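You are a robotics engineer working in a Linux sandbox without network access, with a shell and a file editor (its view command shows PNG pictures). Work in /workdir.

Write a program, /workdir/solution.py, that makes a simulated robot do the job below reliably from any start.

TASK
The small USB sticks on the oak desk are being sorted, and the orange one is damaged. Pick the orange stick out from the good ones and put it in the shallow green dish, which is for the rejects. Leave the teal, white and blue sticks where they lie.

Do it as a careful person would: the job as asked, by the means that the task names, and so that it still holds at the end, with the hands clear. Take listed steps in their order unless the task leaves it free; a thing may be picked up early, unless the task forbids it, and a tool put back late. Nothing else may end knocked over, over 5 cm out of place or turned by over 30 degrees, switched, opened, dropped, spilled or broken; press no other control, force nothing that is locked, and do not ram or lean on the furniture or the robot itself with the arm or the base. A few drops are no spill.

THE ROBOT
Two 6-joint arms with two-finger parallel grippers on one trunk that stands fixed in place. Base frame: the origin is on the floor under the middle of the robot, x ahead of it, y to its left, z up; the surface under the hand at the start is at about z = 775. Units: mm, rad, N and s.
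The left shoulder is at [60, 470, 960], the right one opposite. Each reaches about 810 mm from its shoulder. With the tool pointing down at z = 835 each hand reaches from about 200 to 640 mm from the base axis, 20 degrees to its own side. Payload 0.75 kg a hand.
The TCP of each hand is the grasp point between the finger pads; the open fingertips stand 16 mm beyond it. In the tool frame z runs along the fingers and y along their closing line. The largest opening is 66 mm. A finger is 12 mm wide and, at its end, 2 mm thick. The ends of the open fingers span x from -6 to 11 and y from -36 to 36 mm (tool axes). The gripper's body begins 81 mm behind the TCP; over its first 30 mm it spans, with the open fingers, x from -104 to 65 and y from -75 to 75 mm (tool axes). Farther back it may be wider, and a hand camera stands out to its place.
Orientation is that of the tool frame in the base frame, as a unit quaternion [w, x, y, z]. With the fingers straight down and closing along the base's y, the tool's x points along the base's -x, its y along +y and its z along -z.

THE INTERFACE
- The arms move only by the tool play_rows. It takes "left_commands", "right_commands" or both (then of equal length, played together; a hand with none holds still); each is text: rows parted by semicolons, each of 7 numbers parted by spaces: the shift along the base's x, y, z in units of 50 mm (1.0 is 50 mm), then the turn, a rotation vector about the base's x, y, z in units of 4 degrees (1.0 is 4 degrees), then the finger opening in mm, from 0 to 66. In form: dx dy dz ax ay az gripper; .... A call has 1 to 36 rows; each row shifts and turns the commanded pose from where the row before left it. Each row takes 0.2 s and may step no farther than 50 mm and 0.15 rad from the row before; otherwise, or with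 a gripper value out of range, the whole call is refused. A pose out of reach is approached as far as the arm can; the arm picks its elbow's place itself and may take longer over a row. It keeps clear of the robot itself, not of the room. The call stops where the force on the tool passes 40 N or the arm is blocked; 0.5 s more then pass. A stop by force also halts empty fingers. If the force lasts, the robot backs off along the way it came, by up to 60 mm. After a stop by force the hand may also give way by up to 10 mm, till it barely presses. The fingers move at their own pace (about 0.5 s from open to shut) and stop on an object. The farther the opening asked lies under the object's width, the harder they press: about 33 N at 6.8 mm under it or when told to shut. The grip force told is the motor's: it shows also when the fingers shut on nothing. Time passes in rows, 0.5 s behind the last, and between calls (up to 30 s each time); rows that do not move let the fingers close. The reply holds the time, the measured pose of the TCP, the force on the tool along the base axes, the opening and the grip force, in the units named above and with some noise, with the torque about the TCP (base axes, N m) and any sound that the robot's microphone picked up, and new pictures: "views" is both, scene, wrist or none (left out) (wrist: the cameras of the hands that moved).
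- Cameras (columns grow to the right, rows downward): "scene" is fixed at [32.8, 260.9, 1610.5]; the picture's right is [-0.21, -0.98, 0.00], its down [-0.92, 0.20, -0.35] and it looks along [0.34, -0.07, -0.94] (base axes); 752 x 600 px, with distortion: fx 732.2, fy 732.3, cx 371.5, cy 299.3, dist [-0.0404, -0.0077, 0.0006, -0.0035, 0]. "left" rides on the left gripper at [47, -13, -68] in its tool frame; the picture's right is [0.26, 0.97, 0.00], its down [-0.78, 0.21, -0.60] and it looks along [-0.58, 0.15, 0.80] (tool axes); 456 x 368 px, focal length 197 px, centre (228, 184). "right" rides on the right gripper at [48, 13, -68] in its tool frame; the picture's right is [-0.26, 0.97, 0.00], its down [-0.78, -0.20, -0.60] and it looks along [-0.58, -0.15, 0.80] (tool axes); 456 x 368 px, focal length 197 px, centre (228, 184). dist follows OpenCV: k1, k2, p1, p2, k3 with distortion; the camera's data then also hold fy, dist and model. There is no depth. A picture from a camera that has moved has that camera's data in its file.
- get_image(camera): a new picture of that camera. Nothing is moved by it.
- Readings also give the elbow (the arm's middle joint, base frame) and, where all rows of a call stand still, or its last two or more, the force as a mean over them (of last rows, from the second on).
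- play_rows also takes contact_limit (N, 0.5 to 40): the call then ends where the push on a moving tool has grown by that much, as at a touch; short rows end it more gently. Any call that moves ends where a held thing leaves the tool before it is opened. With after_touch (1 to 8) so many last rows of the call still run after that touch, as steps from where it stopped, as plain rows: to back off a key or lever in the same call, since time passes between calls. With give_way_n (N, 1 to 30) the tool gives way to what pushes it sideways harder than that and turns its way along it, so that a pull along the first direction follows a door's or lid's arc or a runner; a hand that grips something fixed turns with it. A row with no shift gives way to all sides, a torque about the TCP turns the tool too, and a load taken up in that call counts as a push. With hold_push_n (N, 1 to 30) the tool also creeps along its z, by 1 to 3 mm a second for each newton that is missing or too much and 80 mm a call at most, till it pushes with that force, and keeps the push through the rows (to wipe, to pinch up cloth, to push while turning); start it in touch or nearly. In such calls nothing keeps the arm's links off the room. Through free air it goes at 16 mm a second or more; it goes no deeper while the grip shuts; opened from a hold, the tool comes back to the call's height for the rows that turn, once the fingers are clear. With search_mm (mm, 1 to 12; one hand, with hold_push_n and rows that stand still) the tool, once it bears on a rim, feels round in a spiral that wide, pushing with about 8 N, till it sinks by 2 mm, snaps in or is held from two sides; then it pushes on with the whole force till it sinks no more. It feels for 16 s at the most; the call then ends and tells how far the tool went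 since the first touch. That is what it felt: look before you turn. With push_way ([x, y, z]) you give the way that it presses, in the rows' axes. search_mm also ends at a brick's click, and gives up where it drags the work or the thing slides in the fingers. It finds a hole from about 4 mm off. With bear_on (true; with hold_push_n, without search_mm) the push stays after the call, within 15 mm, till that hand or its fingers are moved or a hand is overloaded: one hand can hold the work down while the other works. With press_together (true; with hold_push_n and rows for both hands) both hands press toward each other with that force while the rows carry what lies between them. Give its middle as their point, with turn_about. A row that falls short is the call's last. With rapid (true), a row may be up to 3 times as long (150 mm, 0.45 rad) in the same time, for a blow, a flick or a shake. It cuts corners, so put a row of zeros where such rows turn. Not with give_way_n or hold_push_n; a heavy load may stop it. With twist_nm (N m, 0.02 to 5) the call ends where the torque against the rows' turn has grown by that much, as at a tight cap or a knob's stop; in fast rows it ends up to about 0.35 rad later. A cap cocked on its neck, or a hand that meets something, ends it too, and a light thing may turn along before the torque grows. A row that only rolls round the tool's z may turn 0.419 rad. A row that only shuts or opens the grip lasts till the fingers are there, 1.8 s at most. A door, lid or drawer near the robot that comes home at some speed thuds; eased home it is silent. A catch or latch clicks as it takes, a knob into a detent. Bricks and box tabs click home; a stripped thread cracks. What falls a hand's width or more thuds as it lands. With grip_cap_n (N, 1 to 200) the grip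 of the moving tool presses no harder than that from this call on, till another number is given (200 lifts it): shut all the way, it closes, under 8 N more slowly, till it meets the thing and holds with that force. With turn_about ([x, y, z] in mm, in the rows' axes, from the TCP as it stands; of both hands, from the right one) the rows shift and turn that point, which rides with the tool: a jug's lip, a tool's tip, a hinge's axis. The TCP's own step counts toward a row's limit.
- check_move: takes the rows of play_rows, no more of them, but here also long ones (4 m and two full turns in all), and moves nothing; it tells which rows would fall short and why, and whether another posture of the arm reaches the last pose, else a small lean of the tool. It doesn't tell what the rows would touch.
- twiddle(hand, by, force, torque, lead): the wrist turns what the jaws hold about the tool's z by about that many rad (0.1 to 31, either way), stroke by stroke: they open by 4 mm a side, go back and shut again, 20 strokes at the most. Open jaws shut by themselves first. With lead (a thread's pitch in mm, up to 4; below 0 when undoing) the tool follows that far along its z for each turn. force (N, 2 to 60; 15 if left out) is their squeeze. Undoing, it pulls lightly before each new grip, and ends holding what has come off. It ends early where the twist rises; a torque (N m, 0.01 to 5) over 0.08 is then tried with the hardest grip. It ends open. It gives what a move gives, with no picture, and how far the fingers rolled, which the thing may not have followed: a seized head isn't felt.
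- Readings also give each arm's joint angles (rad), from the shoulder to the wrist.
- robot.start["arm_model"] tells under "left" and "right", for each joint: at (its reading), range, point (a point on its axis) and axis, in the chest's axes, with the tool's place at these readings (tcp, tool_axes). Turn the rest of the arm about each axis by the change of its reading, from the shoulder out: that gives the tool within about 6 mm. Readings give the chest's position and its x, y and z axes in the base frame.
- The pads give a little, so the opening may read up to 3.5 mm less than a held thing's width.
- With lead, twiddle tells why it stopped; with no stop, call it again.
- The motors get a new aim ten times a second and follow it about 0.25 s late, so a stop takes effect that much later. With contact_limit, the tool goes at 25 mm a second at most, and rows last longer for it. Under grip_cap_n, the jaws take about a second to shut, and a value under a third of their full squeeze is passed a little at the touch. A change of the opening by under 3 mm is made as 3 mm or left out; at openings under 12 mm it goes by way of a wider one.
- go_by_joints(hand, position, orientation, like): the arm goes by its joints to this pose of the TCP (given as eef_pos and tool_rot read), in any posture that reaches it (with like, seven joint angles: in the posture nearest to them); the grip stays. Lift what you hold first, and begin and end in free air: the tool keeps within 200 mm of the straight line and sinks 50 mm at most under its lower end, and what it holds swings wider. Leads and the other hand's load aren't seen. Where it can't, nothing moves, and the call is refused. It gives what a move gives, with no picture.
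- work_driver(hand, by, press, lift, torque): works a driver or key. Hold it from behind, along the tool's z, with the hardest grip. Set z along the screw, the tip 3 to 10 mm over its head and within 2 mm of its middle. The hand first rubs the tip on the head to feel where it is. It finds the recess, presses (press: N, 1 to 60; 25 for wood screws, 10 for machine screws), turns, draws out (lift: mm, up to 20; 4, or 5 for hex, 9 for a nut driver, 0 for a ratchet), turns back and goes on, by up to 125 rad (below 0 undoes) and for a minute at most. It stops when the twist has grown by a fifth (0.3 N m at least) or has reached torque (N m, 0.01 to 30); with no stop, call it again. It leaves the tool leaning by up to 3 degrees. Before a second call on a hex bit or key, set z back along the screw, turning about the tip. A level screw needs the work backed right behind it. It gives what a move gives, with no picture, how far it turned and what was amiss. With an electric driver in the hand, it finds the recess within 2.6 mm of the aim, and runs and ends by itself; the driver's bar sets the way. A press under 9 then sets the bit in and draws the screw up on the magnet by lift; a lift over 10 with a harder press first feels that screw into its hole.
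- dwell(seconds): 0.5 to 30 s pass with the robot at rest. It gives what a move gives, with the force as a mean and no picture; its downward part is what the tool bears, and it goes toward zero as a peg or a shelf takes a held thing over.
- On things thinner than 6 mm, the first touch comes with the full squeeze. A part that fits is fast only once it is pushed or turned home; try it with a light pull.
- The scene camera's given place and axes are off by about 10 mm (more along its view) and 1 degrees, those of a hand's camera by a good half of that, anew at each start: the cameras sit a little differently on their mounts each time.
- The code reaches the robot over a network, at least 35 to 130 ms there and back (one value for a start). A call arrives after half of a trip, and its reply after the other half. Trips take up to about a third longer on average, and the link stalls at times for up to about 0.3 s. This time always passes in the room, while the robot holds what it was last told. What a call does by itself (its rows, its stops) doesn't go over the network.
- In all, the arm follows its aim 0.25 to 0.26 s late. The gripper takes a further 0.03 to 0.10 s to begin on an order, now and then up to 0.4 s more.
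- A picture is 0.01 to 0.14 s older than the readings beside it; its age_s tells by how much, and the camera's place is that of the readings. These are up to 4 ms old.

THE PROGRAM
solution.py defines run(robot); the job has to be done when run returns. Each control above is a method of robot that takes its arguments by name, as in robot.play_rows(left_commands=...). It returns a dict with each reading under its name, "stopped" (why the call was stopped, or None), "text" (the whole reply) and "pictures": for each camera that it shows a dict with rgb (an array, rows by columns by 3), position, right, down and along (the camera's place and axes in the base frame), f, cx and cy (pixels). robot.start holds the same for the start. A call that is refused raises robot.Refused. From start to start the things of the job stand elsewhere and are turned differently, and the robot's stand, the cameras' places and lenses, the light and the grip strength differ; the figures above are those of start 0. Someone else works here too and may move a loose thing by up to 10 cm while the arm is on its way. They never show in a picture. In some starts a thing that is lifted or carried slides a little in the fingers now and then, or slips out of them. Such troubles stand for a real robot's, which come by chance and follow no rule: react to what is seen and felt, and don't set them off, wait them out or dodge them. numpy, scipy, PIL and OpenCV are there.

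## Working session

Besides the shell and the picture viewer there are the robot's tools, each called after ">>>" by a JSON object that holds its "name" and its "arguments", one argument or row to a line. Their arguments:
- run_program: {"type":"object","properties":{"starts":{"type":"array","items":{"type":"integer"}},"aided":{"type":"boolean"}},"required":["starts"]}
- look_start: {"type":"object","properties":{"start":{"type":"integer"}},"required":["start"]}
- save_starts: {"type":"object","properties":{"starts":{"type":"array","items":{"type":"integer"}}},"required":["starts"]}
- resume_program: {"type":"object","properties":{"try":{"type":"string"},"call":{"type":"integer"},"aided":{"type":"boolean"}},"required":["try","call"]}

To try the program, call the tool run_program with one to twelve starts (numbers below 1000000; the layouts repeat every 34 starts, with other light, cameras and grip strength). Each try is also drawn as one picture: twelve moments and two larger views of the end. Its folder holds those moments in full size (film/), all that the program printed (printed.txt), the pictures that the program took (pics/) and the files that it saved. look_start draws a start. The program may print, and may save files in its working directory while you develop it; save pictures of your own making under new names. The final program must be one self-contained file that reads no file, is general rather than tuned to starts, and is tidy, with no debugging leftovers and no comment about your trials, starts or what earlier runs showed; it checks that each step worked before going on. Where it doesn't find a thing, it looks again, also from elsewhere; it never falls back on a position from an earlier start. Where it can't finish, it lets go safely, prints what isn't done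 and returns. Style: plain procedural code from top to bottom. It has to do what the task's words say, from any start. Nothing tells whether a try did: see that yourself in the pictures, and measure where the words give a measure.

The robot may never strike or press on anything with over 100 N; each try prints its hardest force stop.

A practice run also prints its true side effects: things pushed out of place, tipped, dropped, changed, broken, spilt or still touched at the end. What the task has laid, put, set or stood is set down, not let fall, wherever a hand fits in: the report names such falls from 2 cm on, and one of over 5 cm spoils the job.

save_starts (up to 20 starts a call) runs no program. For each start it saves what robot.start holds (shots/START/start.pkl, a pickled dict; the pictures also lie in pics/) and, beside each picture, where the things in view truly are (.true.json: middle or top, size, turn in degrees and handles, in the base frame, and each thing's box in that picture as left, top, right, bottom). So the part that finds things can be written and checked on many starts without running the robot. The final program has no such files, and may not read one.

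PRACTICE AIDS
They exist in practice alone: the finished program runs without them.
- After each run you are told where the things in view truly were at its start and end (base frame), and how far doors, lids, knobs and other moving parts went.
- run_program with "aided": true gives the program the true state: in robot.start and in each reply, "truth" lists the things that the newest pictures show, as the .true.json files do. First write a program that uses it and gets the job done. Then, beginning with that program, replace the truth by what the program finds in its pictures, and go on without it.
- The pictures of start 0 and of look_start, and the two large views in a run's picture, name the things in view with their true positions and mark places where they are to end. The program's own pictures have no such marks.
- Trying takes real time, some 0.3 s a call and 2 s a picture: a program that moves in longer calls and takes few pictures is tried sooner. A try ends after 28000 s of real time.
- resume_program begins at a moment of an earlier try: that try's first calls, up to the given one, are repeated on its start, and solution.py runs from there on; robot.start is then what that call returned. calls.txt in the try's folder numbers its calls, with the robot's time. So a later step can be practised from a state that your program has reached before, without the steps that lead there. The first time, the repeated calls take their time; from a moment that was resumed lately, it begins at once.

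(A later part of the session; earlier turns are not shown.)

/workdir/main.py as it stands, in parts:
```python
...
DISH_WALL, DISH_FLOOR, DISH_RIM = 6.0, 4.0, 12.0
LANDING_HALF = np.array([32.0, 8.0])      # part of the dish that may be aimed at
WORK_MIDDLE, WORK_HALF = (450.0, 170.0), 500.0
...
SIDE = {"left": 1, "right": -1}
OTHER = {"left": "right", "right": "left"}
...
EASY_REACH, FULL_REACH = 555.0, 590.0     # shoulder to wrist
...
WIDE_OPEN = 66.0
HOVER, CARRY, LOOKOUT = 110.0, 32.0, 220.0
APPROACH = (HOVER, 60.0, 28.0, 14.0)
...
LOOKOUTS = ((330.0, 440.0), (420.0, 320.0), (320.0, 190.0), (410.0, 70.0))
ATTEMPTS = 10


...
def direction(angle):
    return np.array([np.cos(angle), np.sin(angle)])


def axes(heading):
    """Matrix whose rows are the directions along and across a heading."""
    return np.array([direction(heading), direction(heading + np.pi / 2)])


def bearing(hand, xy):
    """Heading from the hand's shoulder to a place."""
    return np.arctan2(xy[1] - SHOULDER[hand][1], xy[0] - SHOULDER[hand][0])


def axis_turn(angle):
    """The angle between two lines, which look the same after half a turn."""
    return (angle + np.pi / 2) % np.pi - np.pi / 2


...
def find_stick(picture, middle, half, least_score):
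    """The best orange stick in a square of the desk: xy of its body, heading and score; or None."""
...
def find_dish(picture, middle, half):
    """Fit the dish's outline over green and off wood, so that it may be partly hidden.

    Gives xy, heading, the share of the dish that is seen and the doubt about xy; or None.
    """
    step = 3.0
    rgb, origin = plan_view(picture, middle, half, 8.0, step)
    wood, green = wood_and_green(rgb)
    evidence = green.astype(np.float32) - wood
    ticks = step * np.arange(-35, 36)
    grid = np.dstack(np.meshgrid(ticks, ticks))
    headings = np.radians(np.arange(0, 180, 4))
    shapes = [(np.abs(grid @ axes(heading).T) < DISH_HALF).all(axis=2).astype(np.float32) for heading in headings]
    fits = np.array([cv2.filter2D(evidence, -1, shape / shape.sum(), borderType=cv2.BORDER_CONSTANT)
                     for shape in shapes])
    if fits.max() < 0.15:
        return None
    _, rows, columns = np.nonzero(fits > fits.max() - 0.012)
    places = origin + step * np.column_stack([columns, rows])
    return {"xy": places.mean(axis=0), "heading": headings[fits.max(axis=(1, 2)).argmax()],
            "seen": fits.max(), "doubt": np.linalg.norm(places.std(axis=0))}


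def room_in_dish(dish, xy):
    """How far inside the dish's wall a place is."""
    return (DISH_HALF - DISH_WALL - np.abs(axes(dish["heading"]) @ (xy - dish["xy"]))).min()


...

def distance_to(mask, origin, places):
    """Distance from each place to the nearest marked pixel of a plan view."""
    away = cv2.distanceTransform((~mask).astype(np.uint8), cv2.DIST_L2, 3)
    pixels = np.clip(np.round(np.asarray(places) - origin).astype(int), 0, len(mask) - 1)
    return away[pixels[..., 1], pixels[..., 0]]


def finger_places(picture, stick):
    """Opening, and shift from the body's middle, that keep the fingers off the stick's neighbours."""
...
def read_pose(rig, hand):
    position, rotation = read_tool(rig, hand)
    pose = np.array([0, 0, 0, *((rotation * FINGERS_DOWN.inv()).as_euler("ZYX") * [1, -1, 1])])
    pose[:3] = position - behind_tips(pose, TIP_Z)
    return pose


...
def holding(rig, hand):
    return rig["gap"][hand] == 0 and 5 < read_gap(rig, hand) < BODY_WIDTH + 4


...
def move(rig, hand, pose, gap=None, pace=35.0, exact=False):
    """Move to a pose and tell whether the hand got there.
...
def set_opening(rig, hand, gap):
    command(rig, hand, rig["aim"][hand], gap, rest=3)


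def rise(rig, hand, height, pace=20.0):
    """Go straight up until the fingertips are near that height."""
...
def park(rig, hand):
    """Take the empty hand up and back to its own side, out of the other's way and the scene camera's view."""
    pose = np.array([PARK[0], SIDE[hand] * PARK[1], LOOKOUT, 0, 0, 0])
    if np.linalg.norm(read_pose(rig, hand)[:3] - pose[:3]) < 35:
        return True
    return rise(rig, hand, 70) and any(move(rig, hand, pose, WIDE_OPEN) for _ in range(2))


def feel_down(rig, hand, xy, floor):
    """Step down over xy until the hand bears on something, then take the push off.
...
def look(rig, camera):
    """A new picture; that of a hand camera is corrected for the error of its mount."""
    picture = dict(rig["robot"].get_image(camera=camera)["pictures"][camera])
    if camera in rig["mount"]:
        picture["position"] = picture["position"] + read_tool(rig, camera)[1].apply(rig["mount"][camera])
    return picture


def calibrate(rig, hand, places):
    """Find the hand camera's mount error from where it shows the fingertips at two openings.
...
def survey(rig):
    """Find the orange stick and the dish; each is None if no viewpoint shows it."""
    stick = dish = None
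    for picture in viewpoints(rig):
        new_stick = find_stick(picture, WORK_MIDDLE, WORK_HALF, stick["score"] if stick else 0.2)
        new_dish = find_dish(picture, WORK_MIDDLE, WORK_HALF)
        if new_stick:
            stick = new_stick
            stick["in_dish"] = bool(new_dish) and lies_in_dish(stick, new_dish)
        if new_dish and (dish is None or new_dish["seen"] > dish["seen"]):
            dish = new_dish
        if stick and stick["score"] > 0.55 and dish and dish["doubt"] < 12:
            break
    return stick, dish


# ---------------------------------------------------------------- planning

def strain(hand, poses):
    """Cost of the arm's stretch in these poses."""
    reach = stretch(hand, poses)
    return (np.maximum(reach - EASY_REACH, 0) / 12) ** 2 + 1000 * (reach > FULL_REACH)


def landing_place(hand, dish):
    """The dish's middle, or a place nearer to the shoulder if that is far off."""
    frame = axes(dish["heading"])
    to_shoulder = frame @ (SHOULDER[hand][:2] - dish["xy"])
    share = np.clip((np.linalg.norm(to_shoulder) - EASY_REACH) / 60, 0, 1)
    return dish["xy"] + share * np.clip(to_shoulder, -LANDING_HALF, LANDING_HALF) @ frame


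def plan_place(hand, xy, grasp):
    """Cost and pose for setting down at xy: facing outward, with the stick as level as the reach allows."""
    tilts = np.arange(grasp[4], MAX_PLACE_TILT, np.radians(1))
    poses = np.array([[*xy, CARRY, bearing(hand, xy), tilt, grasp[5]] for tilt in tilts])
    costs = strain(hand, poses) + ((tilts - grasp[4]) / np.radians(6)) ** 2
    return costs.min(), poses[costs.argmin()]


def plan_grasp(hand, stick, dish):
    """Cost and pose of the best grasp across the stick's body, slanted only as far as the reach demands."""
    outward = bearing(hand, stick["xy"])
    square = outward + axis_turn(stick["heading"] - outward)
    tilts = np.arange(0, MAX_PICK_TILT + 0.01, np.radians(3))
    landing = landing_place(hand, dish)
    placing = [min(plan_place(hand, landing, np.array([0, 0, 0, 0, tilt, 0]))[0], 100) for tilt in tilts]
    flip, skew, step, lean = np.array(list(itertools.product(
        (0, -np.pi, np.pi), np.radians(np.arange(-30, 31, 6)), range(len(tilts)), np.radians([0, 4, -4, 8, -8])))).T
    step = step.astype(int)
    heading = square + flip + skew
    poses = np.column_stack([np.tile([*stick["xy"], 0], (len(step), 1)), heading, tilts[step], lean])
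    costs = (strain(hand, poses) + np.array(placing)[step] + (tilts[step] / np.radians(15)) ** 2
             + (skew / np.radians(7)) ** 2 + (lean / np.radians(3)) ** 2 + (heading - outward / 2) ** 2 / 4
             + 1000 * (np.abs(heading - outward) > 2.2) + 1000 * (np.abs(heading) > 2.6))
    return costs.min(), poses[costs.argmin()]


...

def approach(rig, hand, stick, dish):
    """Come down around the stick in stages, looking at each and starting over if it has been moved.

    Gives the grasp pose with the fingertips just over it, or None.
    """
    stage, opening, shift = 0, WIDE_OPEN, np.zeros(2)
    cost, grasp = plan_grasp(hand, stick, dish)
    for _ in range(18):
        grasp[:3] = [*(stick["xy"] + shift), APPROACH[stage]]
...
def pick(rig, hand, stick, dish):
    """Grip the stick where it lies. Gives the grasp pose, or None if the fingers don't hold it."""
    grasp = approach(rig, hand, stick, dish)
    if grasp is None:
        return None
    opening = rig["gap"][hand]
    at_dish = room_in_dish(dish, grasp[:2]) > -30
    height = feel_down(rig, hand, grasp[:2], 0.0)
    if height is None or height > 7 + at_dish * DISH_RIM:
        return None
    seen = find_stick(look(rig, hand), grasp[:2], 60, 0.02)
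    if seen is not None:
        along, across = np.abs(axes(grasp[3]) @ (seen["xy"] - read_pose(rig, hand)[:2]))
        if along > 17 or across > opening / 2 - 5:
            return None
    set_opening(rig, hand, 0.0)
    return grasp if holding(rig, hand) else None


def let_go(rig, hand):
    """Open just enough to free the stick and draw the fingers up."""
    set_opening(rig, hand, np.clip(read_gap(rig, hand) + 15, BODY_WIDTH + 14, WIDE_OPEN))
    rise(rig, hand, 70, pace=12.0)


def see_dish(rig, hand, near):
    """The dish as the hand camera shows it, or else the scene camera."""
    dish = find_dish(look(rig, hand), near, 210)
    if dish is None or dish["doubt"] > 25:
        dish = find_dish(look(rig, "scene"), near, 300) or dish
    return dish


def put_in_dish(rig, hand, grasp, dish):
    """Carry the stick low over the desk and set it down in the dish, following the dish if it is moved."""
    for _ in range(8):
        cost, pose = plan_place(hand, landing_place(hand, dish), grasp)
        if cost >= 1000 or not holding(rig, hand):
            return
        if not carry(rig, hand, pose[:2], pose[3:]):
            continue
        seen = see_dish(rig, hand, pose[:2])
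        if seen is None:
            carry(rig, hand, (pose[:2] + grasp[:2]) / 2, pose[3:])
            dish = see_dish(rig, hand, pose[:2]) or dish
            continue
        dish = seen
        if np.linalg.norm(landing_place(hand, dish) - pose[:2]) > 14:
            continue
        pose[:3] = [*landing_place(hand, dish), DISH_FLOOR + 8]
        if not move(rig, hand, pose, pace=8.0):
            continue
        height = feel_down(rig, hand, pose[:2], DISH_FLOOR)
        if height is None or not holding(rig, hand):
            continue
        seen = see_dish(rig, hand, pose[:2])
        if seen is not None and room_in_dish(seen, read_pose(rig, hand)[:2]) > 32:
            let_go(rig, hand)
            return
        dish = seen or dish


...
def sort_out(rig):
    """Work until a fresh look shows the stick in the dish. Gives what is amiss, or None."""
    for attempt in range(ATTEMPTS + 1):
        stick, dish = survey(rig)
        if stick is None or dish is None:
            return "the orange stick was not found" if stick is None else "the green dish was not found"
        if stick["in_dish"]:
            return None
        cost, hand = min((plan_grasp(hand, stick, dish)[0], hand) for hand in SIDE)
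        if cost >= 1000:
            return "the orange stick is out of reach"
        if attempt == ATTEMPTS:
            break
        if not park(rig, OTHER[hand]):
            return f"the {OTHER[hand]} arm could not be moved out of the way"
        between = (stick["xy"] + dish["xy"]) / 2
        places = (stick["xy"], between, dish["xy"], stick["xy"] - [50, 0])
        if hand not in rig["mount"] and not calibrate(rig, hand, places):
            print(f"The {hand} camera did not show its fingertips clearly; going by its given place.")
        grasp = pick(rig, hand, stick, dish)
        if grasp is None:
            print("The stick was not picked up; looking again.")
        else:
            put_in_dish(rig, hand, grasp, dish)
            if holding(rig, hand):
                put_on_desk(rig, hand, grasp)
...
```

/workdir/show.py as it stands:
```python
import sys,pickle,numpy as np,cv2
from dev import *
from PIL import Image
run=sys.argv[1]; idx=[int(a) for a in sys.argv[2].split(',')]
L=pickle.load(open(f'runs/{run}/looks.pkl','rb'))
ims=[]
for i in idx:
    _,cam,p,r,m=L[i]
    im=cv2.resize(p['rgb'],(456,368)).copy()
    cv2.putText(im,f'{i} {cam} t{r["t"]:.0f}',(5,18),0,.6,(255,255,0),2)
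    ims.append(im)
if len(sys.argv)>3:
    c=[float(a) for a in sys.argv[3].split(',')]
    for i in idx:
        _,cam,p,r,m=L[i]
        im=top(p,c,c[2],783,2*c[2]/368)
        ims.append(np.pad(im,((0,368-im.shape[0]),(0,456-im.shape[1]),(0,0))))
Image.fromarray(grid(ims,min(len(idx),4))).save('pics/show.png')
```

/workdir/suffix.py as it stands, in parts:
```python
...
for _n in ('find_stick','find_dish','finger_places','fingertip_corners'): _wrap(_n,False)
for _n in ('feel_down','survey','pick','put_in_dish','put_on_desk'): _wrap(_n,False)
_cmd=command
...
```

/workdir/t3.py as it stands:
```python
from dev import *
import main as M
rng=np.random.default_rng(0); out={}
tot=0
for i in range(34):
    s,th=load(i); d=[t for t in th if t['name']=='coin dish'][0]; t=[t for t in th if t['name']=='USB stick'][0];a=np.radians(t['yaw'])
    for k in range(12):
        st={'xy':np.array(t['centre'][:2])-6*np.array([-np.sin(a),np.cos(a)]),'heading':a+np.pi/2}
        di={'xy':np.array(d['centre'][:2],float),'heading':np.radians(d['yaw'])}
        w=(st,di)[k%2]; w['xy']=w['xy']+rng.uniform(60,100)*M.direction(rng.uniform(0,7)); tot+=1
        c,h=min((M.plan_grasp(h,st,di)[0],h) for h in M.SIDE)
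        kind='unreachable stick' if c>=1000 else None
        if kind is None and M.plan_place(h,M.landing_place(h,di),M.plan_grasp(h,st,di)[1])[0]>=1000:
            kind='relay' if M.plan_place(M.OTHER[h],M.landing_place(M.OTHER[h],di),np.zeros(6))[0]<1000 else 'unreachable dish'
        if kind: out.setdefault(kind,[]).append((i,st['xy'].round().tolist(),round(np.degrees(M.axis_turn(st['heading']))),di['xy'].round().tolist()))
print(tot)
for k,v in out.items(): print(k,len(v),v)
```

```bash
cd /workdir && python3 summ.py 011; head -30 runs/011_start128/trace.txt | cut -c1-150; echo; grep -A3 "look#" runs/011_start162/trace.txt | grep -v "corners\|mount\|^--" | cut -c1-120 | sed -n '9,62p'; python3 show.py 011_start128 0,1,2,3
```

```text
011_start110 maxF 20 carry 30..39 looks 11 | fd 0.26, fd -0.92
011_start115 maxF 31 carry 31..35 looks 15 | nostick, nostick, fd 6.20, nostick, fd 7.05
011_start121 maxF 21 carry 27..31 looks 11 | fd 0.56, fd 0.26
011_start126 maxF 25 carry 28..40 looks 12 | fd -0.10, fd 4.55
011_start128 maxF 29 carry 0..0 looks 23 | nostick, nostick, nopick t12.5, nostick, nostick, nopick t21.3, nostick, nostick, nopick t30.2, nostick, nostick, nopick t39.0, nostick, nostick, nopick t47.9, nostick, nostick, nopick t56.7, nostick, nostick, nopick t65.6, nostick, nostick, nopick t74.4, nostick, nostick, nopick t83.2, nostick, nostick, nopick t92.1
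011_start134 maxF 31 carry 31..43 looks 16 | fd -2.54, fd -3.49
011_start137 maxF 30 carry 33..40 looks 11 | fd 3.76, fd 2.17
011_start140 maxF 21 carry 30..34 looks 13 | fd 0.42, fd 0.42
011_start143 maxF 19 carry 31..32 looks 16 | nostick, fd 1.32, fd 2.08
011_start162 maxF 35 carry 34..43 looks 26 | fd 0.39, fd 0.58, desk t67.7, fd 0.68, fd 0.72
 look#0 scene
  find_stick() -> {xy=[530.3 65.9] heading=3.80 score=0.89}
  find_dish() -> {xy=[445.0 -79.5] heading=0.63 seen=0.89 doubt=2.60}
  survey() -> ({xy=[530.3 65.9] heading=3.80 score=0.89 in_dish=False} {xy=[445.0 -79.5] heading=0.63 seen=0.89 doubt=2.60})
t3.6 r aim[270.0 -520.0 220.0 0.0 0.0 0.0] at[269.6 -519.5 226.4 -0.1 -0.6 0.8] F[8.8, -1.2, 4.9] gap 66.0 
t5.5 l aim[482.3 107.1 110.0 0.0 0.0 0.0] at[478.6 106.9 113.0 0.2 -0.0 -0.2] F[-22.1, 17.5, -3.4] gap 66.0 
t6.9 l aim[482.3 107.1 110.0 0.0 0.0 0.0] at[478.6 106.9 113.1 0.2 -0.0 -0.2] F[-21.0, 17.7, -3.8] gap 66.0 
 look#1 left
  fingertip_corners() -> ([7.6 -36.0] [7.6 30.0])
t8.2 l aim[482.3 107.1 110.0 0.0 0.0 0.0] at[478.7 107.0 113.1 0.2 -0.1 -0.5] F[-12.7, 10.4, -1.5] gap 37.9 
t9.7 l aim[482.3 107.1 110.0 0.0 0.0 0.0] at[478.7 107.0 113.1 0.2 -0.1 -0.5] F[-13.0, 10.0, -0.9] gap 37.9 
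 look#2 left
  fingertip_corners() -> ([7.6 -22.4] [7.6 16.4])
  mount {left=[-0.4 2.9 -0.5]}
t12.5 l aim[525.0 72.2 110.0 25.9 30.0 -4.0] at[524.9 73.9 110.5 25.2 30.2 -3.9] F[-16.9, 22.1, -2.1] gap 66.0 
 look#3 left
  find_stick() -> None
  find_stick() -> None
  pick() -> None
t16.6 l aim[270.0 520.0 220.0 0.0 0.0 0.0] at[269.8 519.1 219.7 -0.1 -0.9 -1.6] F[2.2, -1.3, -8.9] gap 66.0 
 look#4 scene
  find_stick() -> {xy=[530.6 66.2] heading=3.82 score=0.91}
  find_dish() -> {xy=[446.0 -79.0] heading=0.63 seen=0.99 doubt=2.00}
  survey() -> ({xy=[530.6 66.2] heading=3.82 score=0.91 in_dish=False} {xy=[446.0 -79.0] heading=0.63 seen=0.99 doubt=2.00})
t21.3 l aim[524.4 73.5 110.0 26.7 30.0 -4.0] at[524.8 76.8 111.2 26.2 30.2 -3.8] F[-17.5, 22.4, -2.8] gap 66.0 
 look#5 left
  find_stick() -> None
  find_stick() -> None
  pick() -> None
t25.6 l aim[270.0 520.0 220.0 0.0 0.0 0.0] at[269.4 516.8 222.1 -0.0 -0.5 -1.6] F[3.7, -0.9, -6.8] gap 66.0 

t12.8 r aim[502.5 36.1 110.0 36.9 33.0 0.0] at[500.5 36.3 107.9 37.1 32.6 0.2] F[2.6, 5.3, 3.7] gap 66.0 
 look#3 right
  find_stick() -> {xy=[509.2 47.5] heading=3.77 score=0.75}
  finger_places() -> (42 [0.0 0.0])
t14.5 r aim[509.2 47.5 60.0 36.3 33.0 0.0] at[507.2 44.0 56.1 36.6 32.1 0.4] F[-15.9, -22.2, 2.7] gap 42.2 
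 look#4 right
  find_stick() -> {xy=[508.5 46.8] heading=3.79 score=0.93}
t15.8 r aim[510.4 50.3 31.9 36.3 33.0 0.0] at[509.9 47.0 32.9 36.5 32.7 0.6] F[-3.4, -5.1, 4.7] gap 42.2 
 look#5 right
  find_stick() -> {xy=[508.3 47.0] heading=3.79 score=0.92}
t17.1 r aim[508.9 50.3 13.0 36.3 33.0 0.0] at[509.4 48.3 16.3 36.4 33.0 0.7] F[5.8, 5.7, 4.7] gap 42.2 
 look#6 right
  find_stick() -> {xy=[508.6 47.2] heading=3.79 score=0.98}
t18.0 r aim[508.6 49.9 10.5 36.3 33.0 0.0] at[509.3 48.3 13.4 36.4 32.9 0.7] F[2.5, 2.1, 4.6] gap 42.2 
t18.8 r aim[508.3 49.5 8.0 36.3 33.0 0.0] at[508.9 47.7 10.9 36.4 33.0 0.7] F[6.7, 6.7, 5.2] gap 42.2 
 look#7 right
  find_stick() -> {xy=[509.3 48.1] heading=3.79 score=0.94}
t26.4 r aim[508.0 47.9 0.4 36.3 33.0 0.0] at[512.2 44.6 0.3 36.5 33.2 0.3] F[17.6, 20.8, 4.6] gap 16.7 
  pick() -> [508.6 47.2 14.0 36.3 33.0 0.0]
 look#8 right
  find_dish() -> {xy=[431.4 -92.6] heading=0.63 seen=0.49 doubt=3.80}
t39.0 r aim[431.4 -92.6 34.4 45.5 33.0 0.0] at[428.1 -96.2 35.4 45.4 32.4 1.0] F[-11.6, -10.0, 3.7] gap 16.7 
 look#9 right
  find_dish() -> {xy=[413.2 -107.0] heading=0.63 seen=0.47 doubt=7.34}
t40.3 r aim[413.2 -107.0 47.6 45.8 33.0 0.0] at[411.6 -109.4 36.8 45.6 31.4 1.1] F[11.8, 12.5, -5.9] gap 16.7 
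 look#10 right
  find_dish() -> {xy=[432.2 -92.1] heading=0.63 seen=0.50 doubt=3.70}
t41.9 r aim[432.2 -92.1 32.0 45.4 33.0 0.0] at[428.8 -94.3 33.7 45.5 32.8 0.7] F[-11.6, -11.6, 2.3] gap 16.7 
 look#11 right
  find_dish() -> {xy=[415.1 -105.2] heading=0.70 seen=0.47 doubt=8.95}
t43.2 r aim[415.1 -105.2 47.7 45.8 33.0 0.0] at[414.0 -107.5 36.0 45.8 31.6 0.6] F[11.7, 12.6, -7.5] gap 16.7 
 look#12 right
  find_dish() -> {xy=[432.0 -92.4] heading=0.63 seen=0.49 doubt=3.88}
t44.6 r aim[432.0 -92.4 32.8 45.4 33.0 0.0] at[428.2 -93.9 33.9 45.7 32.8 0.7] F[-12.1, -12.1, 2.8] gap 16.7 
 look#13 right
  find_dish() -> {xy=[417.2 -103.6] heading=0.63 seen=0.47 doubt=9.14}
t46.0 r aim[417.2 -103.6 47.8 45.7 33.0 0.0] at[416.2 -104.8 36.2 45.5 31.8 0.7] F[11.7, 10.3, -8.2] gap 16.7 
 look#14 right
  find_dish() -> {xy=[431.0 -93.2] heading=0.63 seen=0.48 doubt=3.93}
t47.3 r aim[431.0 -93.2 35.2 45.4 33.0 0.0] at[426.1 -94.9 37.3 45.8 33.0 0.7] F[-12.7, -11.0, 2.5] gap 16.7 
 look#15 right
  find_dish() -> {xy=[416.7 -104.2] heading=0.63 seen=0.48 doubt=7.22}
  put_in_dish() -> None
 look#16 scene
  find_dish() -> {xy=[419.8 -106.2] heading=0.63 seen=0.66 doubt=2.08}
t49.4 r aim[442.6 -66.5 32.0 43.9 33.0 0.6] at[439.9 -71.5 33.9 43.7 32.8 1.3] F[-11.3, -13.6, 1.9] gap 16.7 
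t50.8 r aim[459.1 -38.1 32.0 42.0 33.0 0.4] at[457.5 -41.7 33.4 41.8 32.9 1.3] F[-12.0, -15.0, 2.2] gap 16.7 
 look#17 scene
  find_stick() -> {xy=[502.6 36.9] heading=3.79 score=0.91}
  find_dish() -> {xy=[421.0 -108.0] heading=0.63 seen=0.99 doubt=0.00}
  survey() -> ({xy=[502.6 36.9] heading=3.79 score=0.91 in_dish=False} {xy=[421.0 -108.0] heading=0.63 seen=0.99 doubt=0
 look#18 right
  find_stick() -> {xy=[509.9 48.5] heading=3.77 score=0.74}
  finger_places() -> (42 [0.0 0.0])
```

View /workdir/pics/show.png

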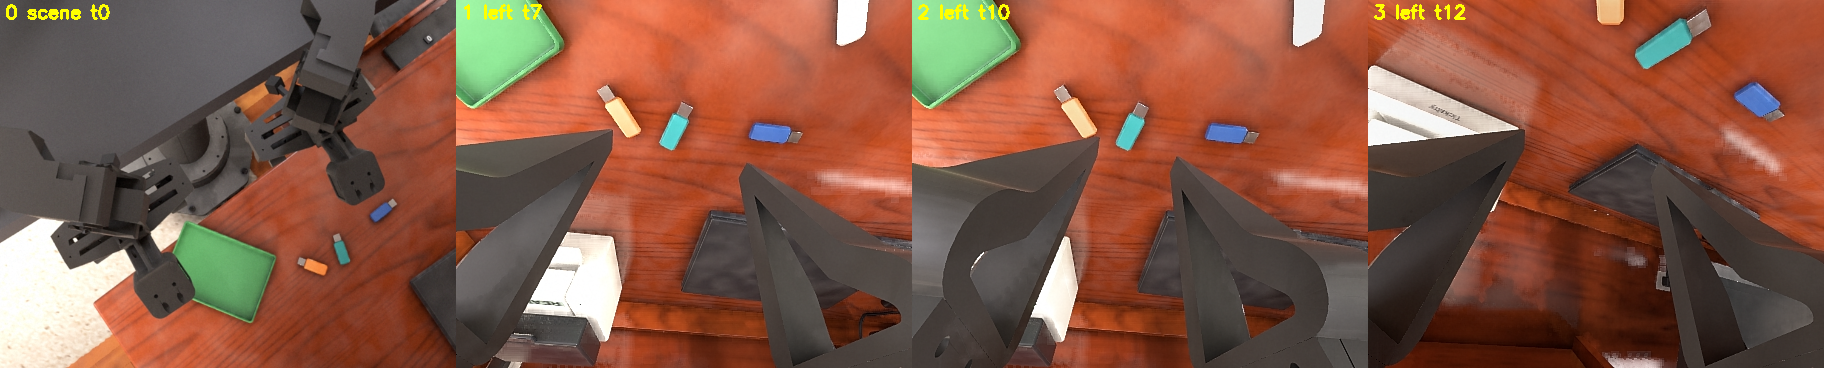

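```bash
cd /workdir && for s in 115 143 134; do grep "find_\|look#\|pick\|feel" runs/011_start$s/trace.txt | paste -sd' ' | sed 's/ look#/\nlook#/g; s/find_//g; s/() ->//g; s/  */ /g' | grep "stick\|dish" | cut -c1-150; echo; done; for s in 115 137 121 126; do grep -A4 "pick() -> \[" runs/011_start$s/trace.txt | cut -c1-100 | head -3;  grep -A8 "feel_down" runs/011_start$s/trace.txt | grep "gap 3[12]" | cut -c1-100; done
```

```text
look#0 scene stick {xy=[258.5 134.1] heading=1.06 score=0.92} dish {xy=[347.0 -124.3] heading=2.58 seen=0.90 doubt=2.49} 
look#3 left stick {xy=[267.4 126.6] heading=1.08 score=0.90} 
look#4 left stick {xy=[270.8 127.4] heading=1.11 score=0.90} 
look#5 left stick {xy=[273.6 126.5] heading=4.25 score=0.51} 
look#6 left stick None stick None 
look#7 left stick {xy=[268.2 126.0] heading=1.08 score=0.91} 
look#8 left stick {xy=[270.9 127.1] heading=1.09 score=0.90} 
look#9 left stick {xy=[273.2 126.7] heading=4.25 score=0.48} 
look#10 left stick {xy=[273.6 125.5] heading=4.28 score=0.09} feel_down 6.20 
look#11 left stick None pick [273.6 125.5 14.0 -117.9 18.0 0.0] 
look#12 left dish {xy=[361.9 -126.4] heading=2.65 seen=0.57 doubt=2.81} feel_down 7.05 
look#13 left dish {xy=[356.2 -128.9] heading=2.65 seen=0.51 doubt=14.27} 
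look#14 scene stick {xy=[319.5 -100.4] heading=1.98 score=0.87} dish {xy=[350.2 -126.6] heading=2.58 seen=0.93 doubt=1.90}

look#0 scene stick {xy=[277.8 293.8] heading=2.78 score=0.90} dish {xy=[360.5 117.5] heading=2.09 seen=0.75 doubt=2.35} 
look#5 left stick {xy=[261.4 301.5] heading=2.86 score=0.89} 
look#6 left stick None stick {xy=[317.6 290.5] heading=2.89 score=0.90} 
look#7 left stick {xy=[343.9 276.3] heading=2.86 score=0.90} 
look#8 left stick {xy=[344.5 274.7] heading=2.86 score=0.90} 
look#9 left stick {xy=[345.6 276.4] heading=2.86 score=0.90} 
look#10 left stick {xy=[347.8 278.4] heading=2.86 score=0.91} 
look#11 left stick {xy=[348.5 278.6] heading=2.86 score=0.90} feel_down 1.32 
look#12 left stick {xy=[348.8 279.4] heading=2.85 score=0.90} pick [348.5 278.6 14.0 -16.4 0.0 0.0] 
look#13 left dish {xy=[351.5 128.0] heading=2.16 seen=0.61 doubt=3.77} feel_down 2.08 
look#14 left dish {xy=[353.7 127.8] heading=2.16 seen=0.58 doubt=3.45} 
look#15 scene stick {xy=[360.5 116.3] heading=2.21 score=0.91} dish {xy=[362.2 116.4] heading=2.09 seen=0.94 doubt=1.90}

look#0 scene stick {xy=[465.3 77.8] heading=2.55 score=0.92} dish {xy=[427.4 -61.7] heading=1.05 seen=0.85 doubt=2.42} 
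look#5 left stick {xy=[460.1 86.4] heading=2.62 score=0.89} 
look#6 left stick {xy=[501.8 121.3] heading=2.68 score=0.22} 
look#7 left stick {xy=[538.0 141.0] heading=2.64 score=0.70} 
look#8 left stick {xy=[539.2 138.9] heading=2.68 score=0.90} 
look#9 left stick {xy=[540.8 137.2] heading=2.64 score=0.86} 
look#10 left stick {xy=[541.6 135.8] heading=2.63 score=0.82} 
look#11 left stick {xy=[541.6 135.6] heading=2.62 score=0.87} feel_down -2.54 
look#12 left stick {xy=[542.2 134.9] heading=2.60 score=0.79} pick [541.6 135.6 14.0 -26.6 15.0 0.0] 
look#13 left dish {xy=[423.8 -53.3] heading=1.05 seen=0.57 doubt=3.64} feel_down -3.49 
look#14 left dish {xy=[419.1 -56.7] heading=0.98 seen=0.37 doubt=5.41} 
look#15 scene stick {xy=[433.5 -27.7] heading=2.16 score=0.87} dish {xy=[427.8 -63.8] heading=1.05 seen=0.94 doubt=1.84}

  pick() -> [273.6 125.5 14.0 -117.9 18.0 0.0]
t36.1 l aim[275.4 123.4 32.0 -117.7 18.1 -1.9] at[267.5 131.1 21.0 -117.1 17.6 -5.4] F[-1.7, 0.3, -1
t37.3 l aim[275.4 123.4 43.0 -117.7 18.1 -1.9] at[267.7 131.5 32.0 -117.0 17.6 -5.5] F[-1.7, -1.5, -
t55.4 l aim[341.1 -104.8 11.1 -65.2 20.0 0.0] at[338.3 -102.3 9.8 -65.2 19.5 -1.0] F[-8.8, 17.4, 3.1
t57.4 l aim[341.4 -108.6 71.3 -65.2 19.5 -1.0] at[335.2 -99.1 39.5 -65.0 16.5 -1.8] F[0.5, -1.6, -8.
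t58.9 l aim[337.5 -100.8 101.8 -65.2 19.5 -1.0] at[334.3 -96.4 74.4 -65.1 17.2 -1.7] F[13.6, -28.0, 
  pick() -> [413.9 89.3 14.0 48.4 27.0 0.0]
t26.0 r aim[421.7 96.5 32.0 48.1 26.9 0.9] at[415.7 90.2 12.5 48.5 25.3 1.0] F[-8.9, -13.5, -3.5] ga
t27.2 r aim[421.7 96.5 51.5 48.1 26.9 0.9] at[413.9 86.9 14.8 48.6 23.9 0.7] F[-1.9, -2.3, -8.8] gap
t45.4 r aim[439.1 -120.5 6.2 42.5 27.0 0.0] at[437.5 -122.3 6.2 42.8 27.2 0.5] F[0.6, 2.7, 0.6] gap 
t47.4 r aim[442.6 -117.6 70.0 42.8 27.2 0.5] at[435.0 -124.2 50.2 42.6 24.7 1.3] F[-1.9, -0.1, -10.1
t48.5 r aim[442.6 -117.6 89.8 42.8 27.2 0.5] at[435.8 -122.8 70.1 42.7 24.8 1.4] F[0.3, -0.2, -9.8] 
  pick() -> [333.9 337.2 14.0 66.8 0.0 0.0]
t28.9 l aim[338.9 334.8 32.3 66.7 0.5 0.4] at[331.3 338.9 22.9 66.9 0.9 2.2] F[-2.7, 3.1, -11.6] gap
t29.9 l aim[338.9 334.8 41.4 66.7 0.5 0.4] at[331.7 339.0 32.5 66.9 0.9 2.2] F[-2.2, 2.2, -10.5] gap
t48.3 l aim[444.6 162.9 4.3 -39.1 0.0 0.0] at[446.3 163.0 4.5 -39.3 0.4 0.0] F[2.7, -3.5, 1.8] gap 3
t50.3 l aim[451.8 158.7 70.0 -39.3 0.4 0.0] at[445.6 164.0 46.7 -39.2 -2.4 -0.1] F[-3.9, 2.8, -8.3] 
t51.5 l aim[451.8 158.7 93.3 -39.3 0.4 0.0] at[446.2 163.5 69.8 -39.2 -2.4 -0.1] F[-3.5, 2.5, -9.4] 
  pick() -> [386.5 155.0 14.0 51.3 18.0 0.0]
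t26.2 l aim[391.3 151.6 32.0 51.5 18.8 -0.2] at[386.2 160.4 14.7 50.6 20.2 2.3] F[-1.5, 2.7, -8.6] g
t27.4 l aim[391.3 151.6 49.3 51.5 18.8 -0.2] at[386.4 159.4 33.6 50.5 20.2 2.5] F[-1.1, 3.1, -8.6] g
t43.5 l aim[433.9 -49.3 8.6 -54.4 21.0 0.0] at[431.2 -47.3 8.5 -54.4 21.2 -0.5] F[-14.3, 19.0, 3.6] 
t45.4 l aim[435.2 -53.0 70.1 -54.4 21.2 -0.5] at[427.8 -45.7 39.4 -54.6 18.4 -1.0] F[-2.9, 3.1, -7.9
t46.8 l aim[434.2 -51.6 100.7 -54.4 21.2 -0.5] at[428.5 -46.2 69.7 -54.7 18.4 -1.0] F[-1.8, 2.9, -8.
```

```bash
cd /workdir && python3 show.py 011_start115 4,5,6,11 274,126,60
```

```text
(no output)
```

View /workdir/pics/show.png

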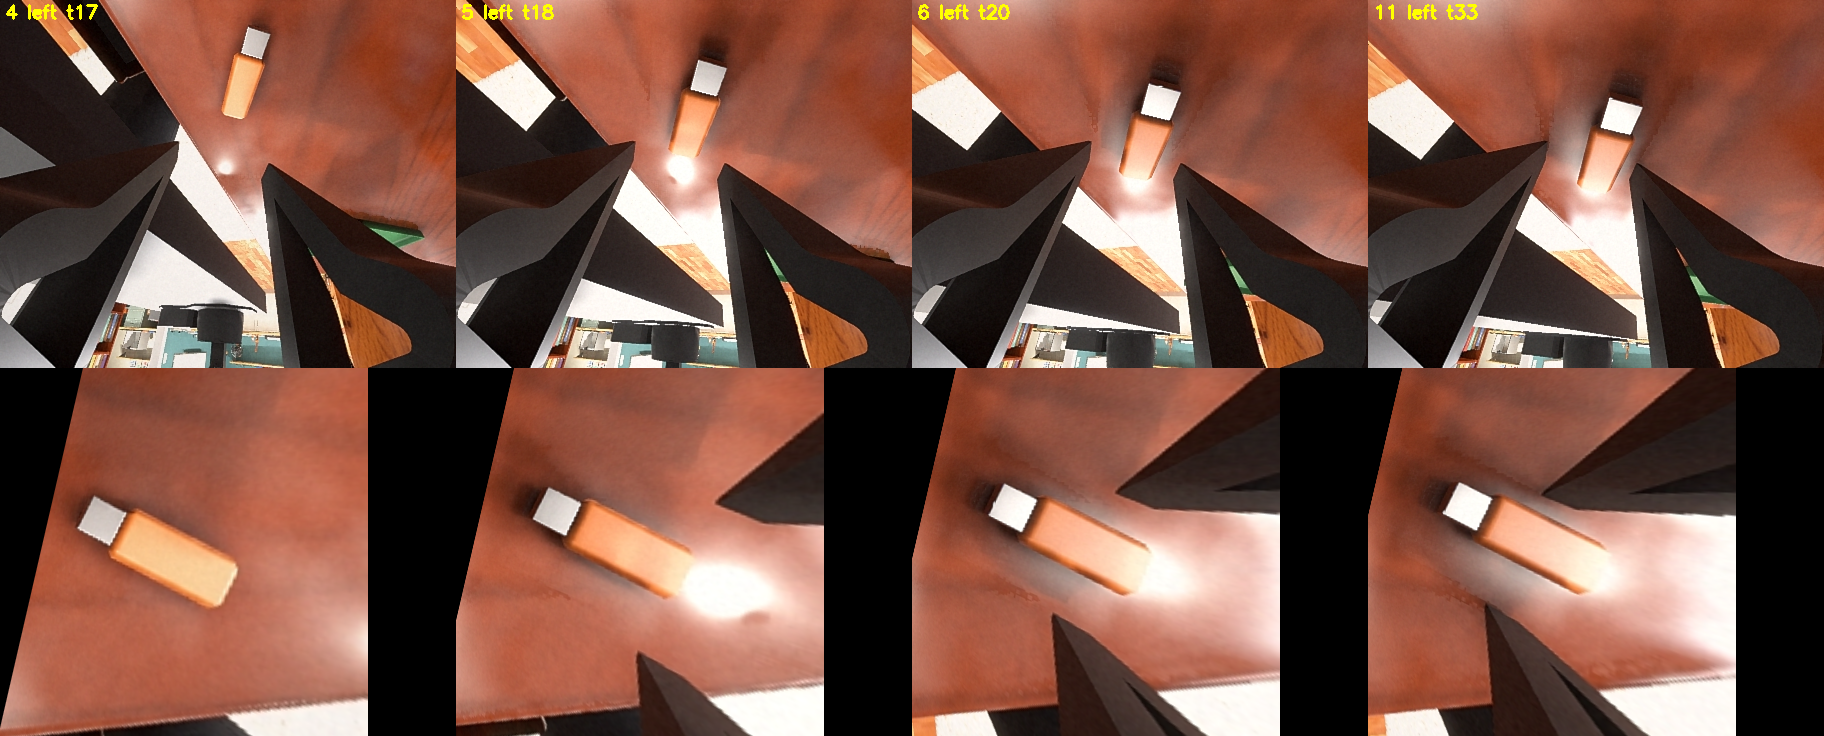

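```bash
cd /workdir && cp main.py main_v2.py && python3 - <<'EOF'
s=open('main.py').read()
def rep(a,b,n=1):
    global s
    assert s.count(a)==n,(s.count(a),a)
    s=s.replace(a,b)
rep("LANDING_HALF = np.array([32.0, 8.0])","LANDING_HALF = np.array([22.0, 8.0])")
rep('''ATTEMPTS = 10
''','''CLEARLY_SEEN = 0.55                       # score that only a real stick reaches
OUT_OF_REACH = 1000.0                     # cost of a pose that the arm cannot take
ATTEMPTS = 10
''')
rep('stick["score"] > 0.55','stick["score"] > CLEARLY_SEEN')
rep('''    Gives xy, heading, the share of the dish that is seen and the doubt about xy; or None.
''','''    Of the fits that are about equally good, the one nearest to middle is taken. Gives
    xy, heading, the share of the dish that is seen and the doubt about xy; or None.
''')
rep('''    _, rows, columns = np.nonzero(fits > fits.max() - 0.012)
    places = origin + step * np.column_stack([columns, rows])
    return {"xy": places.mean(axis=0), "heading": headings[fits.max(axis=(1, 2)).argmax()],
''','''    turns, rows, columns = np.nonzero(fits > fits.max() - 0.012)
    places = origin + step * np.column_stack([columns, rows])
    nearest = np.argmin(np.linalg.norm(places - middle, axis=1) - 10 * fits[turns, rows, columns])
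    return {"xy": places[nearest], "heading": headings[turns[nearest]],
''')
rep('''def distance_to(mask''','''def lies_alike(stick, other, tolerance):
    return (np.linalg.norm(stick["xy"] - other["xy"]) < tolerance
            and abs(axis_turn(stick["heading"] - other["heading"])) < np.radians(12))


def distance_to(mask''')
rep('''    return stick, dish


# ---------------------------------------------------------------- planning
''','''    return stick, dish


def look_over(rig, hand, xy):
    """Find the stick near xy from the upright hand, from up to three places since glare or a finger may hide it."""
    outward = bearing(hand, xy)
    for back, height, heading in ((0, HOVER, 0), (40, 160, outward + 0.5), (60, LOOKOUT, outward - 0.5)):
        if not rise(rig, hand, 70):
            break
        move(rig, hand, [*(xy - back * direction(heading)), height, heading, 0, 0], WIDE_OPEN)
        stick = find_stick(look(rig, hand), xy, 180, 0.35)
        if stick is not None:
            return stick
    return None


# ---------------------------------------------------------------- planning
''')
rep("+ 1000 * (reach > FULL_REACH)","+ OUT_OF_REACH * (reach > FULL_REACH)")
rep('''             + 1000 * (np.abs(heading - outward) > 2.2) + 1000 * (np.abs(heading) > 2.6))''',
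    '''             + OUT_OF_REACH * ((np.abs(heading - outward) > 2.2) | (np.abs(heading) > 2.6)))''')
a=s.index('def approach(');b=s.index('def let_go(')
s=s[:a]+'''def take_aim(rig, stick, dish):
    """Look at the stick closely with the hand best placed for the job, changing hands if that look calls for it.

    Gives the hand and the stick as it sees it; the stick is None if the hand didn't get to see it.
    """
    hand = None
    for _ in SIDE:
        best = min(SIDE, key=lambda side: plan_grasp(side, stick, dish)[0] - 10 * (side == hand))
        if best == hand:
            break
        hand = best
        if not park(rig, OTHER[hand]):
            return hand, None
        places = (stick["xy"], stick["xy"] - [40, 0], (stick["xy"] + dish["xy"]) / 2, dish["xy"])
        if hand not in rig["mount"] and not calibrate(rig, hand, places):
            print(f"The {hand} camera did not show its fingertips clearly; going by its given place.")
        stick = look_over(rig, hand, stick["xy"])
        if stick is None:
            break
    return hand, stick


def approach(rig, hand, stick, dish):
    """Come down around the stick in stages, looking at each and starting over if it isn't where it was.

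    Glare can hide the stick from close by, so poor views are passed over once a new look from
    above has confirmed its place. Gives the grasp pose with the fingertips just over it, or None.
    """
    stage, confirmed = 0, False
    for _ in range(24):
        if stage == 0:
            cost, grasp = plan_grasp(hand, stick, dish)
            opening, shift = WIDE_OPEN, -0.75 * HOVER * np.tan(grasp[4]) * direction(grasp[3])
        grasp[:3] = [*(stick["xy"] + shift), APPROACH[stage]]
        if cost >= OUT_OF_REACH or not move(rig, hand, grasp, opening, 15.0 if stage else 35.0, exact=stage >= 2):
            return None
        picture = look(rig, hand)
        seen = find_stick(picture, stick["xy"], 50, 0.08) or find_stick(picture, stick["xy"], 160, 0.25)
        if confirmed and (seen is None or seen["score"] < CLEARLY_SEEN):
            seen = stick
        if seen is None or not lies_alike(seen, stick, (25, 14, 9, 7)[stage]):
            seen = look_over(rig, hand, (seen or stick)["xy"])
            if seen is None:
                return None
            stage, stick, confirmed = 0, seen, seen["score"] > CLEARLY_SEEN and lies_alike(seen, stick, 15)
            continue
        stick = seen
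        if stage == 0:
            cost, grasp = plan_grasp(hand, stick, dish)
            opening, shift = finger_places(picture, stick)
        grasp[:2] = stick["xy"] + shift
        along, across = np.abs(axes(grasp[3]) @ (grasp[:2] - read_pose(rig, hand)[:2]))
        if stage == len(APPROACH) - 1 and along < 5 and across < 2.5:
            return grasp
        if stage < 2 or (stage == 2 and along < 10 and across < 6):
            stage += 1
    return None


def pick(rig, hand, stick, dish):
    """Grip the stick where it lies. Gives the grasp pose, or None if the fingers don't hold it."""
    grasp = approach(rig, hand, stick, dish)
    if grasp is None:
        return None
    maybe_on_rim = room_in_dish(dish, grasp[:2]) > -50
    height = feel_down(rig, hand, grasp[:2], 0.0)
    if height is None or height > 10 + maybe_on_rim * DISH_RIM:
        return None
    seen = find_stick(look(rig, hand), grasp[:2], 60, 0.2)
    if seen is not None:
        along, across = np.abs(axes(grasp[3]) @ (seen["xy"] - read_pose(rig, hand)[:2]))
        if along > 17 or across > rig["gap"][hand] / 2 - 5:
            return None
    set_opening(rig, hand, 0.0)
    return grasp if holding(rig, hand) else None


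'''+s[b:]
rep('''def see_dish(rig, hand, near):
    """The dish as the hand camera shows it, or else the scene camera."""
    dish = find_dish(look(rig, hand), near, 210)
    if dish is None or dish["doubt"] > 25:
        dish = find_dish(look(rig, "scene"), near, 300) or dish
    return dish
''','''def see_dish(rig, hand, dish):
    """The dish as the hand camera now shows it, or else the scene camera; None if neither does."""
    seen = find_dish(look(rig, hand), dish["xy"], 240)
    if seen is None or seen["doubt"] > 25:
        seen = find_dish(look(rig, "scene"), dish["xy"], 300) or seen
    return seen
''')
rep("see_dish(rig, hand, pose[:2])","see_dish(rig, hand, dish)",3)
rep('''    for _ in range(8):
        cost, pose = plan_place(hand, landing_place(hand, dish), grasp)
        if cost >= 1000 or''','''    for tolerance in np.linspace(14, 24, 8):
        cost, pose = plan_place(hand, landing_place(hand, dish), grasp)
        if cost >= OUT_OF_REACH or''')
rep("- pose[:2]) > 14:","- pose[:2]) > tolerance:")
a=s.index('        cost, hand = min((plan_grasp(hand, stick, dish)[0], hand) for hand in SIDE)');b=s.index('        if grasp is None:\n            print(')
s=s[:a]+'''        if attempt == ATTEMPTS:
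            break
        hand, stick = take_aim(rig, stick, dish)
        if stick is not None and all(plan_grasp(side, stick, dish)[0] >= OUT_OF_REACH for side in SIDE):
            return "the orange stick is out of reach"
        grasp = None if stick is None else pick(rig, hand, stick, dish)
'''+s[b:]
open('main.py','w').write(s)
x=open('suffix.py').read().replace("'survey','pick'","'survey','look_over','pick'"); open('suffix.py','w').write(x)
EOF
grep -n "1000" main.py; sed -n '/^def put_in_dish/,$p' main.py; python3 t3.py; cat main.py suffix.py > solution.py
```

```text
42:OUT_OF_REACH = 1000.0                     # cost of a pose that the arm cannot take
def put_in_dish(rig, hand, grasp, dish):
    """Carry the stick low over the desk and set it down in the dish, following the dish if it is moved."""
    for tolerance in np.linspace(14, 24, 8):
        cost, pose = plan_place(hand, landing_place(hand, dish), grasp)
        if cost >= OUT_OF_REACH or not holding(rig, hand):
            return
        if not carry(rig, hand, pose[:2], pose[3:]):
            continue
        seen = see_dish(rig, hand, dish)
        if seen is None:
            carry(rig, hand, (pose[:2] + grasp[:2]) / 2, pose[3:])
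            dish = see_dish(rig, hand, dish) or dish
            continue
        dish = seen
        if np.linalg.norm(landing_place(hand, dish) - pose[:2]) > tolerance:
            continue
        pose[:3] = [*landing_place(hand, dish), DISH_FLOOR + 8]
        if not move(rig, hand, pose, pace=8.0):
            continue
        height = feel_down(rig, hand, pose[:2], DISH_FLOOR)
        if height is None or not holding(rig, hand):
            continue
        seen = see_dish(rig, hand, dish)
        if seen is not None and room_in_dish(seen, read_pose(rig, hand)[:2]) > 32:
            let_go(rig, hand)
            return
        dish = seen or dish


def put_on_desk(rig, hand, grasp):
    """Set the stick down on bare desk, toward the dish if there is room, so that either hand can go on from there."""
    picture = look(rig, "scene")
    dish = find_dish(picture, WORK_MIDDLE, WORK_HALF)
    pose = grasp.copy()
    if dish is not None:
        rgb, origin = plan_view(picture, grasp[:2], 500, 5.0)
        hue, saturation, value = hsv(rgb)
        things = ((hue > GREEN_HUE) & (saturation > 0.25) & (value > 0.3)) | ((saturation < 0.15) & (value > 0.8))
        things = cv2.morphologyEx(things.astype(np.uint8), cv2.MORPH_OPEN, np.ones((7, 7), np.uint8)) > 0
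        for xy in np.linspace(grasp[:2], dish["xy"], 30):
            cost, option = plan_place(hand, xy, grasp)
            if cost < 5 and room_in_dish(dish, xy) < -75 and distance_to(things, origin, xy) > 65:
                pose = option
    for _ in range(3):
        if not carry(rig, hand, pose[:2], pose[3:]):
            pose = read_pose(rig, hand)
        if not holding(rig, hand):
            break
        move(rig, hand, [*pose[:2], 10.0, *pose[3:]], pace=8.0)
        if feel_down(rig, hand, pose[:2], 0.0) is not None:
            break
        pose = grasp
    let_go(rig, hand)


def sort_out(rig):
    """Work until a fresh look shows the stick in the dish. Gives what is amiss, or None."""
    for attempt in range(ATTEMPTS + 1):
        stick, dish = survey(rig)
        if stick is None or dish is None:
            return "the orange stick was not found" if stick is None else "the green dish was not found"
        if stick["in_dish"]:
            return None
        if attempt == ATTEMPTS:
            break
        hand, stick = take_aim(rig, stick, dish)
        if stick is not None and all(plan_grasp(side, stick, dish)[0] >= OUT_OF_REACH for side in SIDE):
            return "the orange stick is out of reach"
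        grasp = None if stick is None else pick(rig, hand, stick, dish)
        if grasp is None:
            print("The stick was not picked up; looking again.")
        else:
            put_in_dish(rig, hand, grasp, dish)
            if holding(rig, hand):
                put_on_desk(rig, hand, grasp)
        if rig["gap"][hand] == 0:
            let_go(rig, hand)
        park(rig, hand)
    return f"{ATTEMPTS} attempts did not get it there"


def run(robot):
    rig = {"robot": robot, "reading": robot.start, "mount": {}}
    rig["aim"] = {hand: read_pose(rig, hand) for hand in SIDE}
    rig["gap"] = {hand: WIDE_OPEN for hand in SIDE}
    amiss = sort_out(rig)
    if amiss is None:
        print("Done: the orange stick lies in the green dish.")
    else:
        print(f"Not done: the orange stick is not known to be in the dish, because {amiss}.")
408
```

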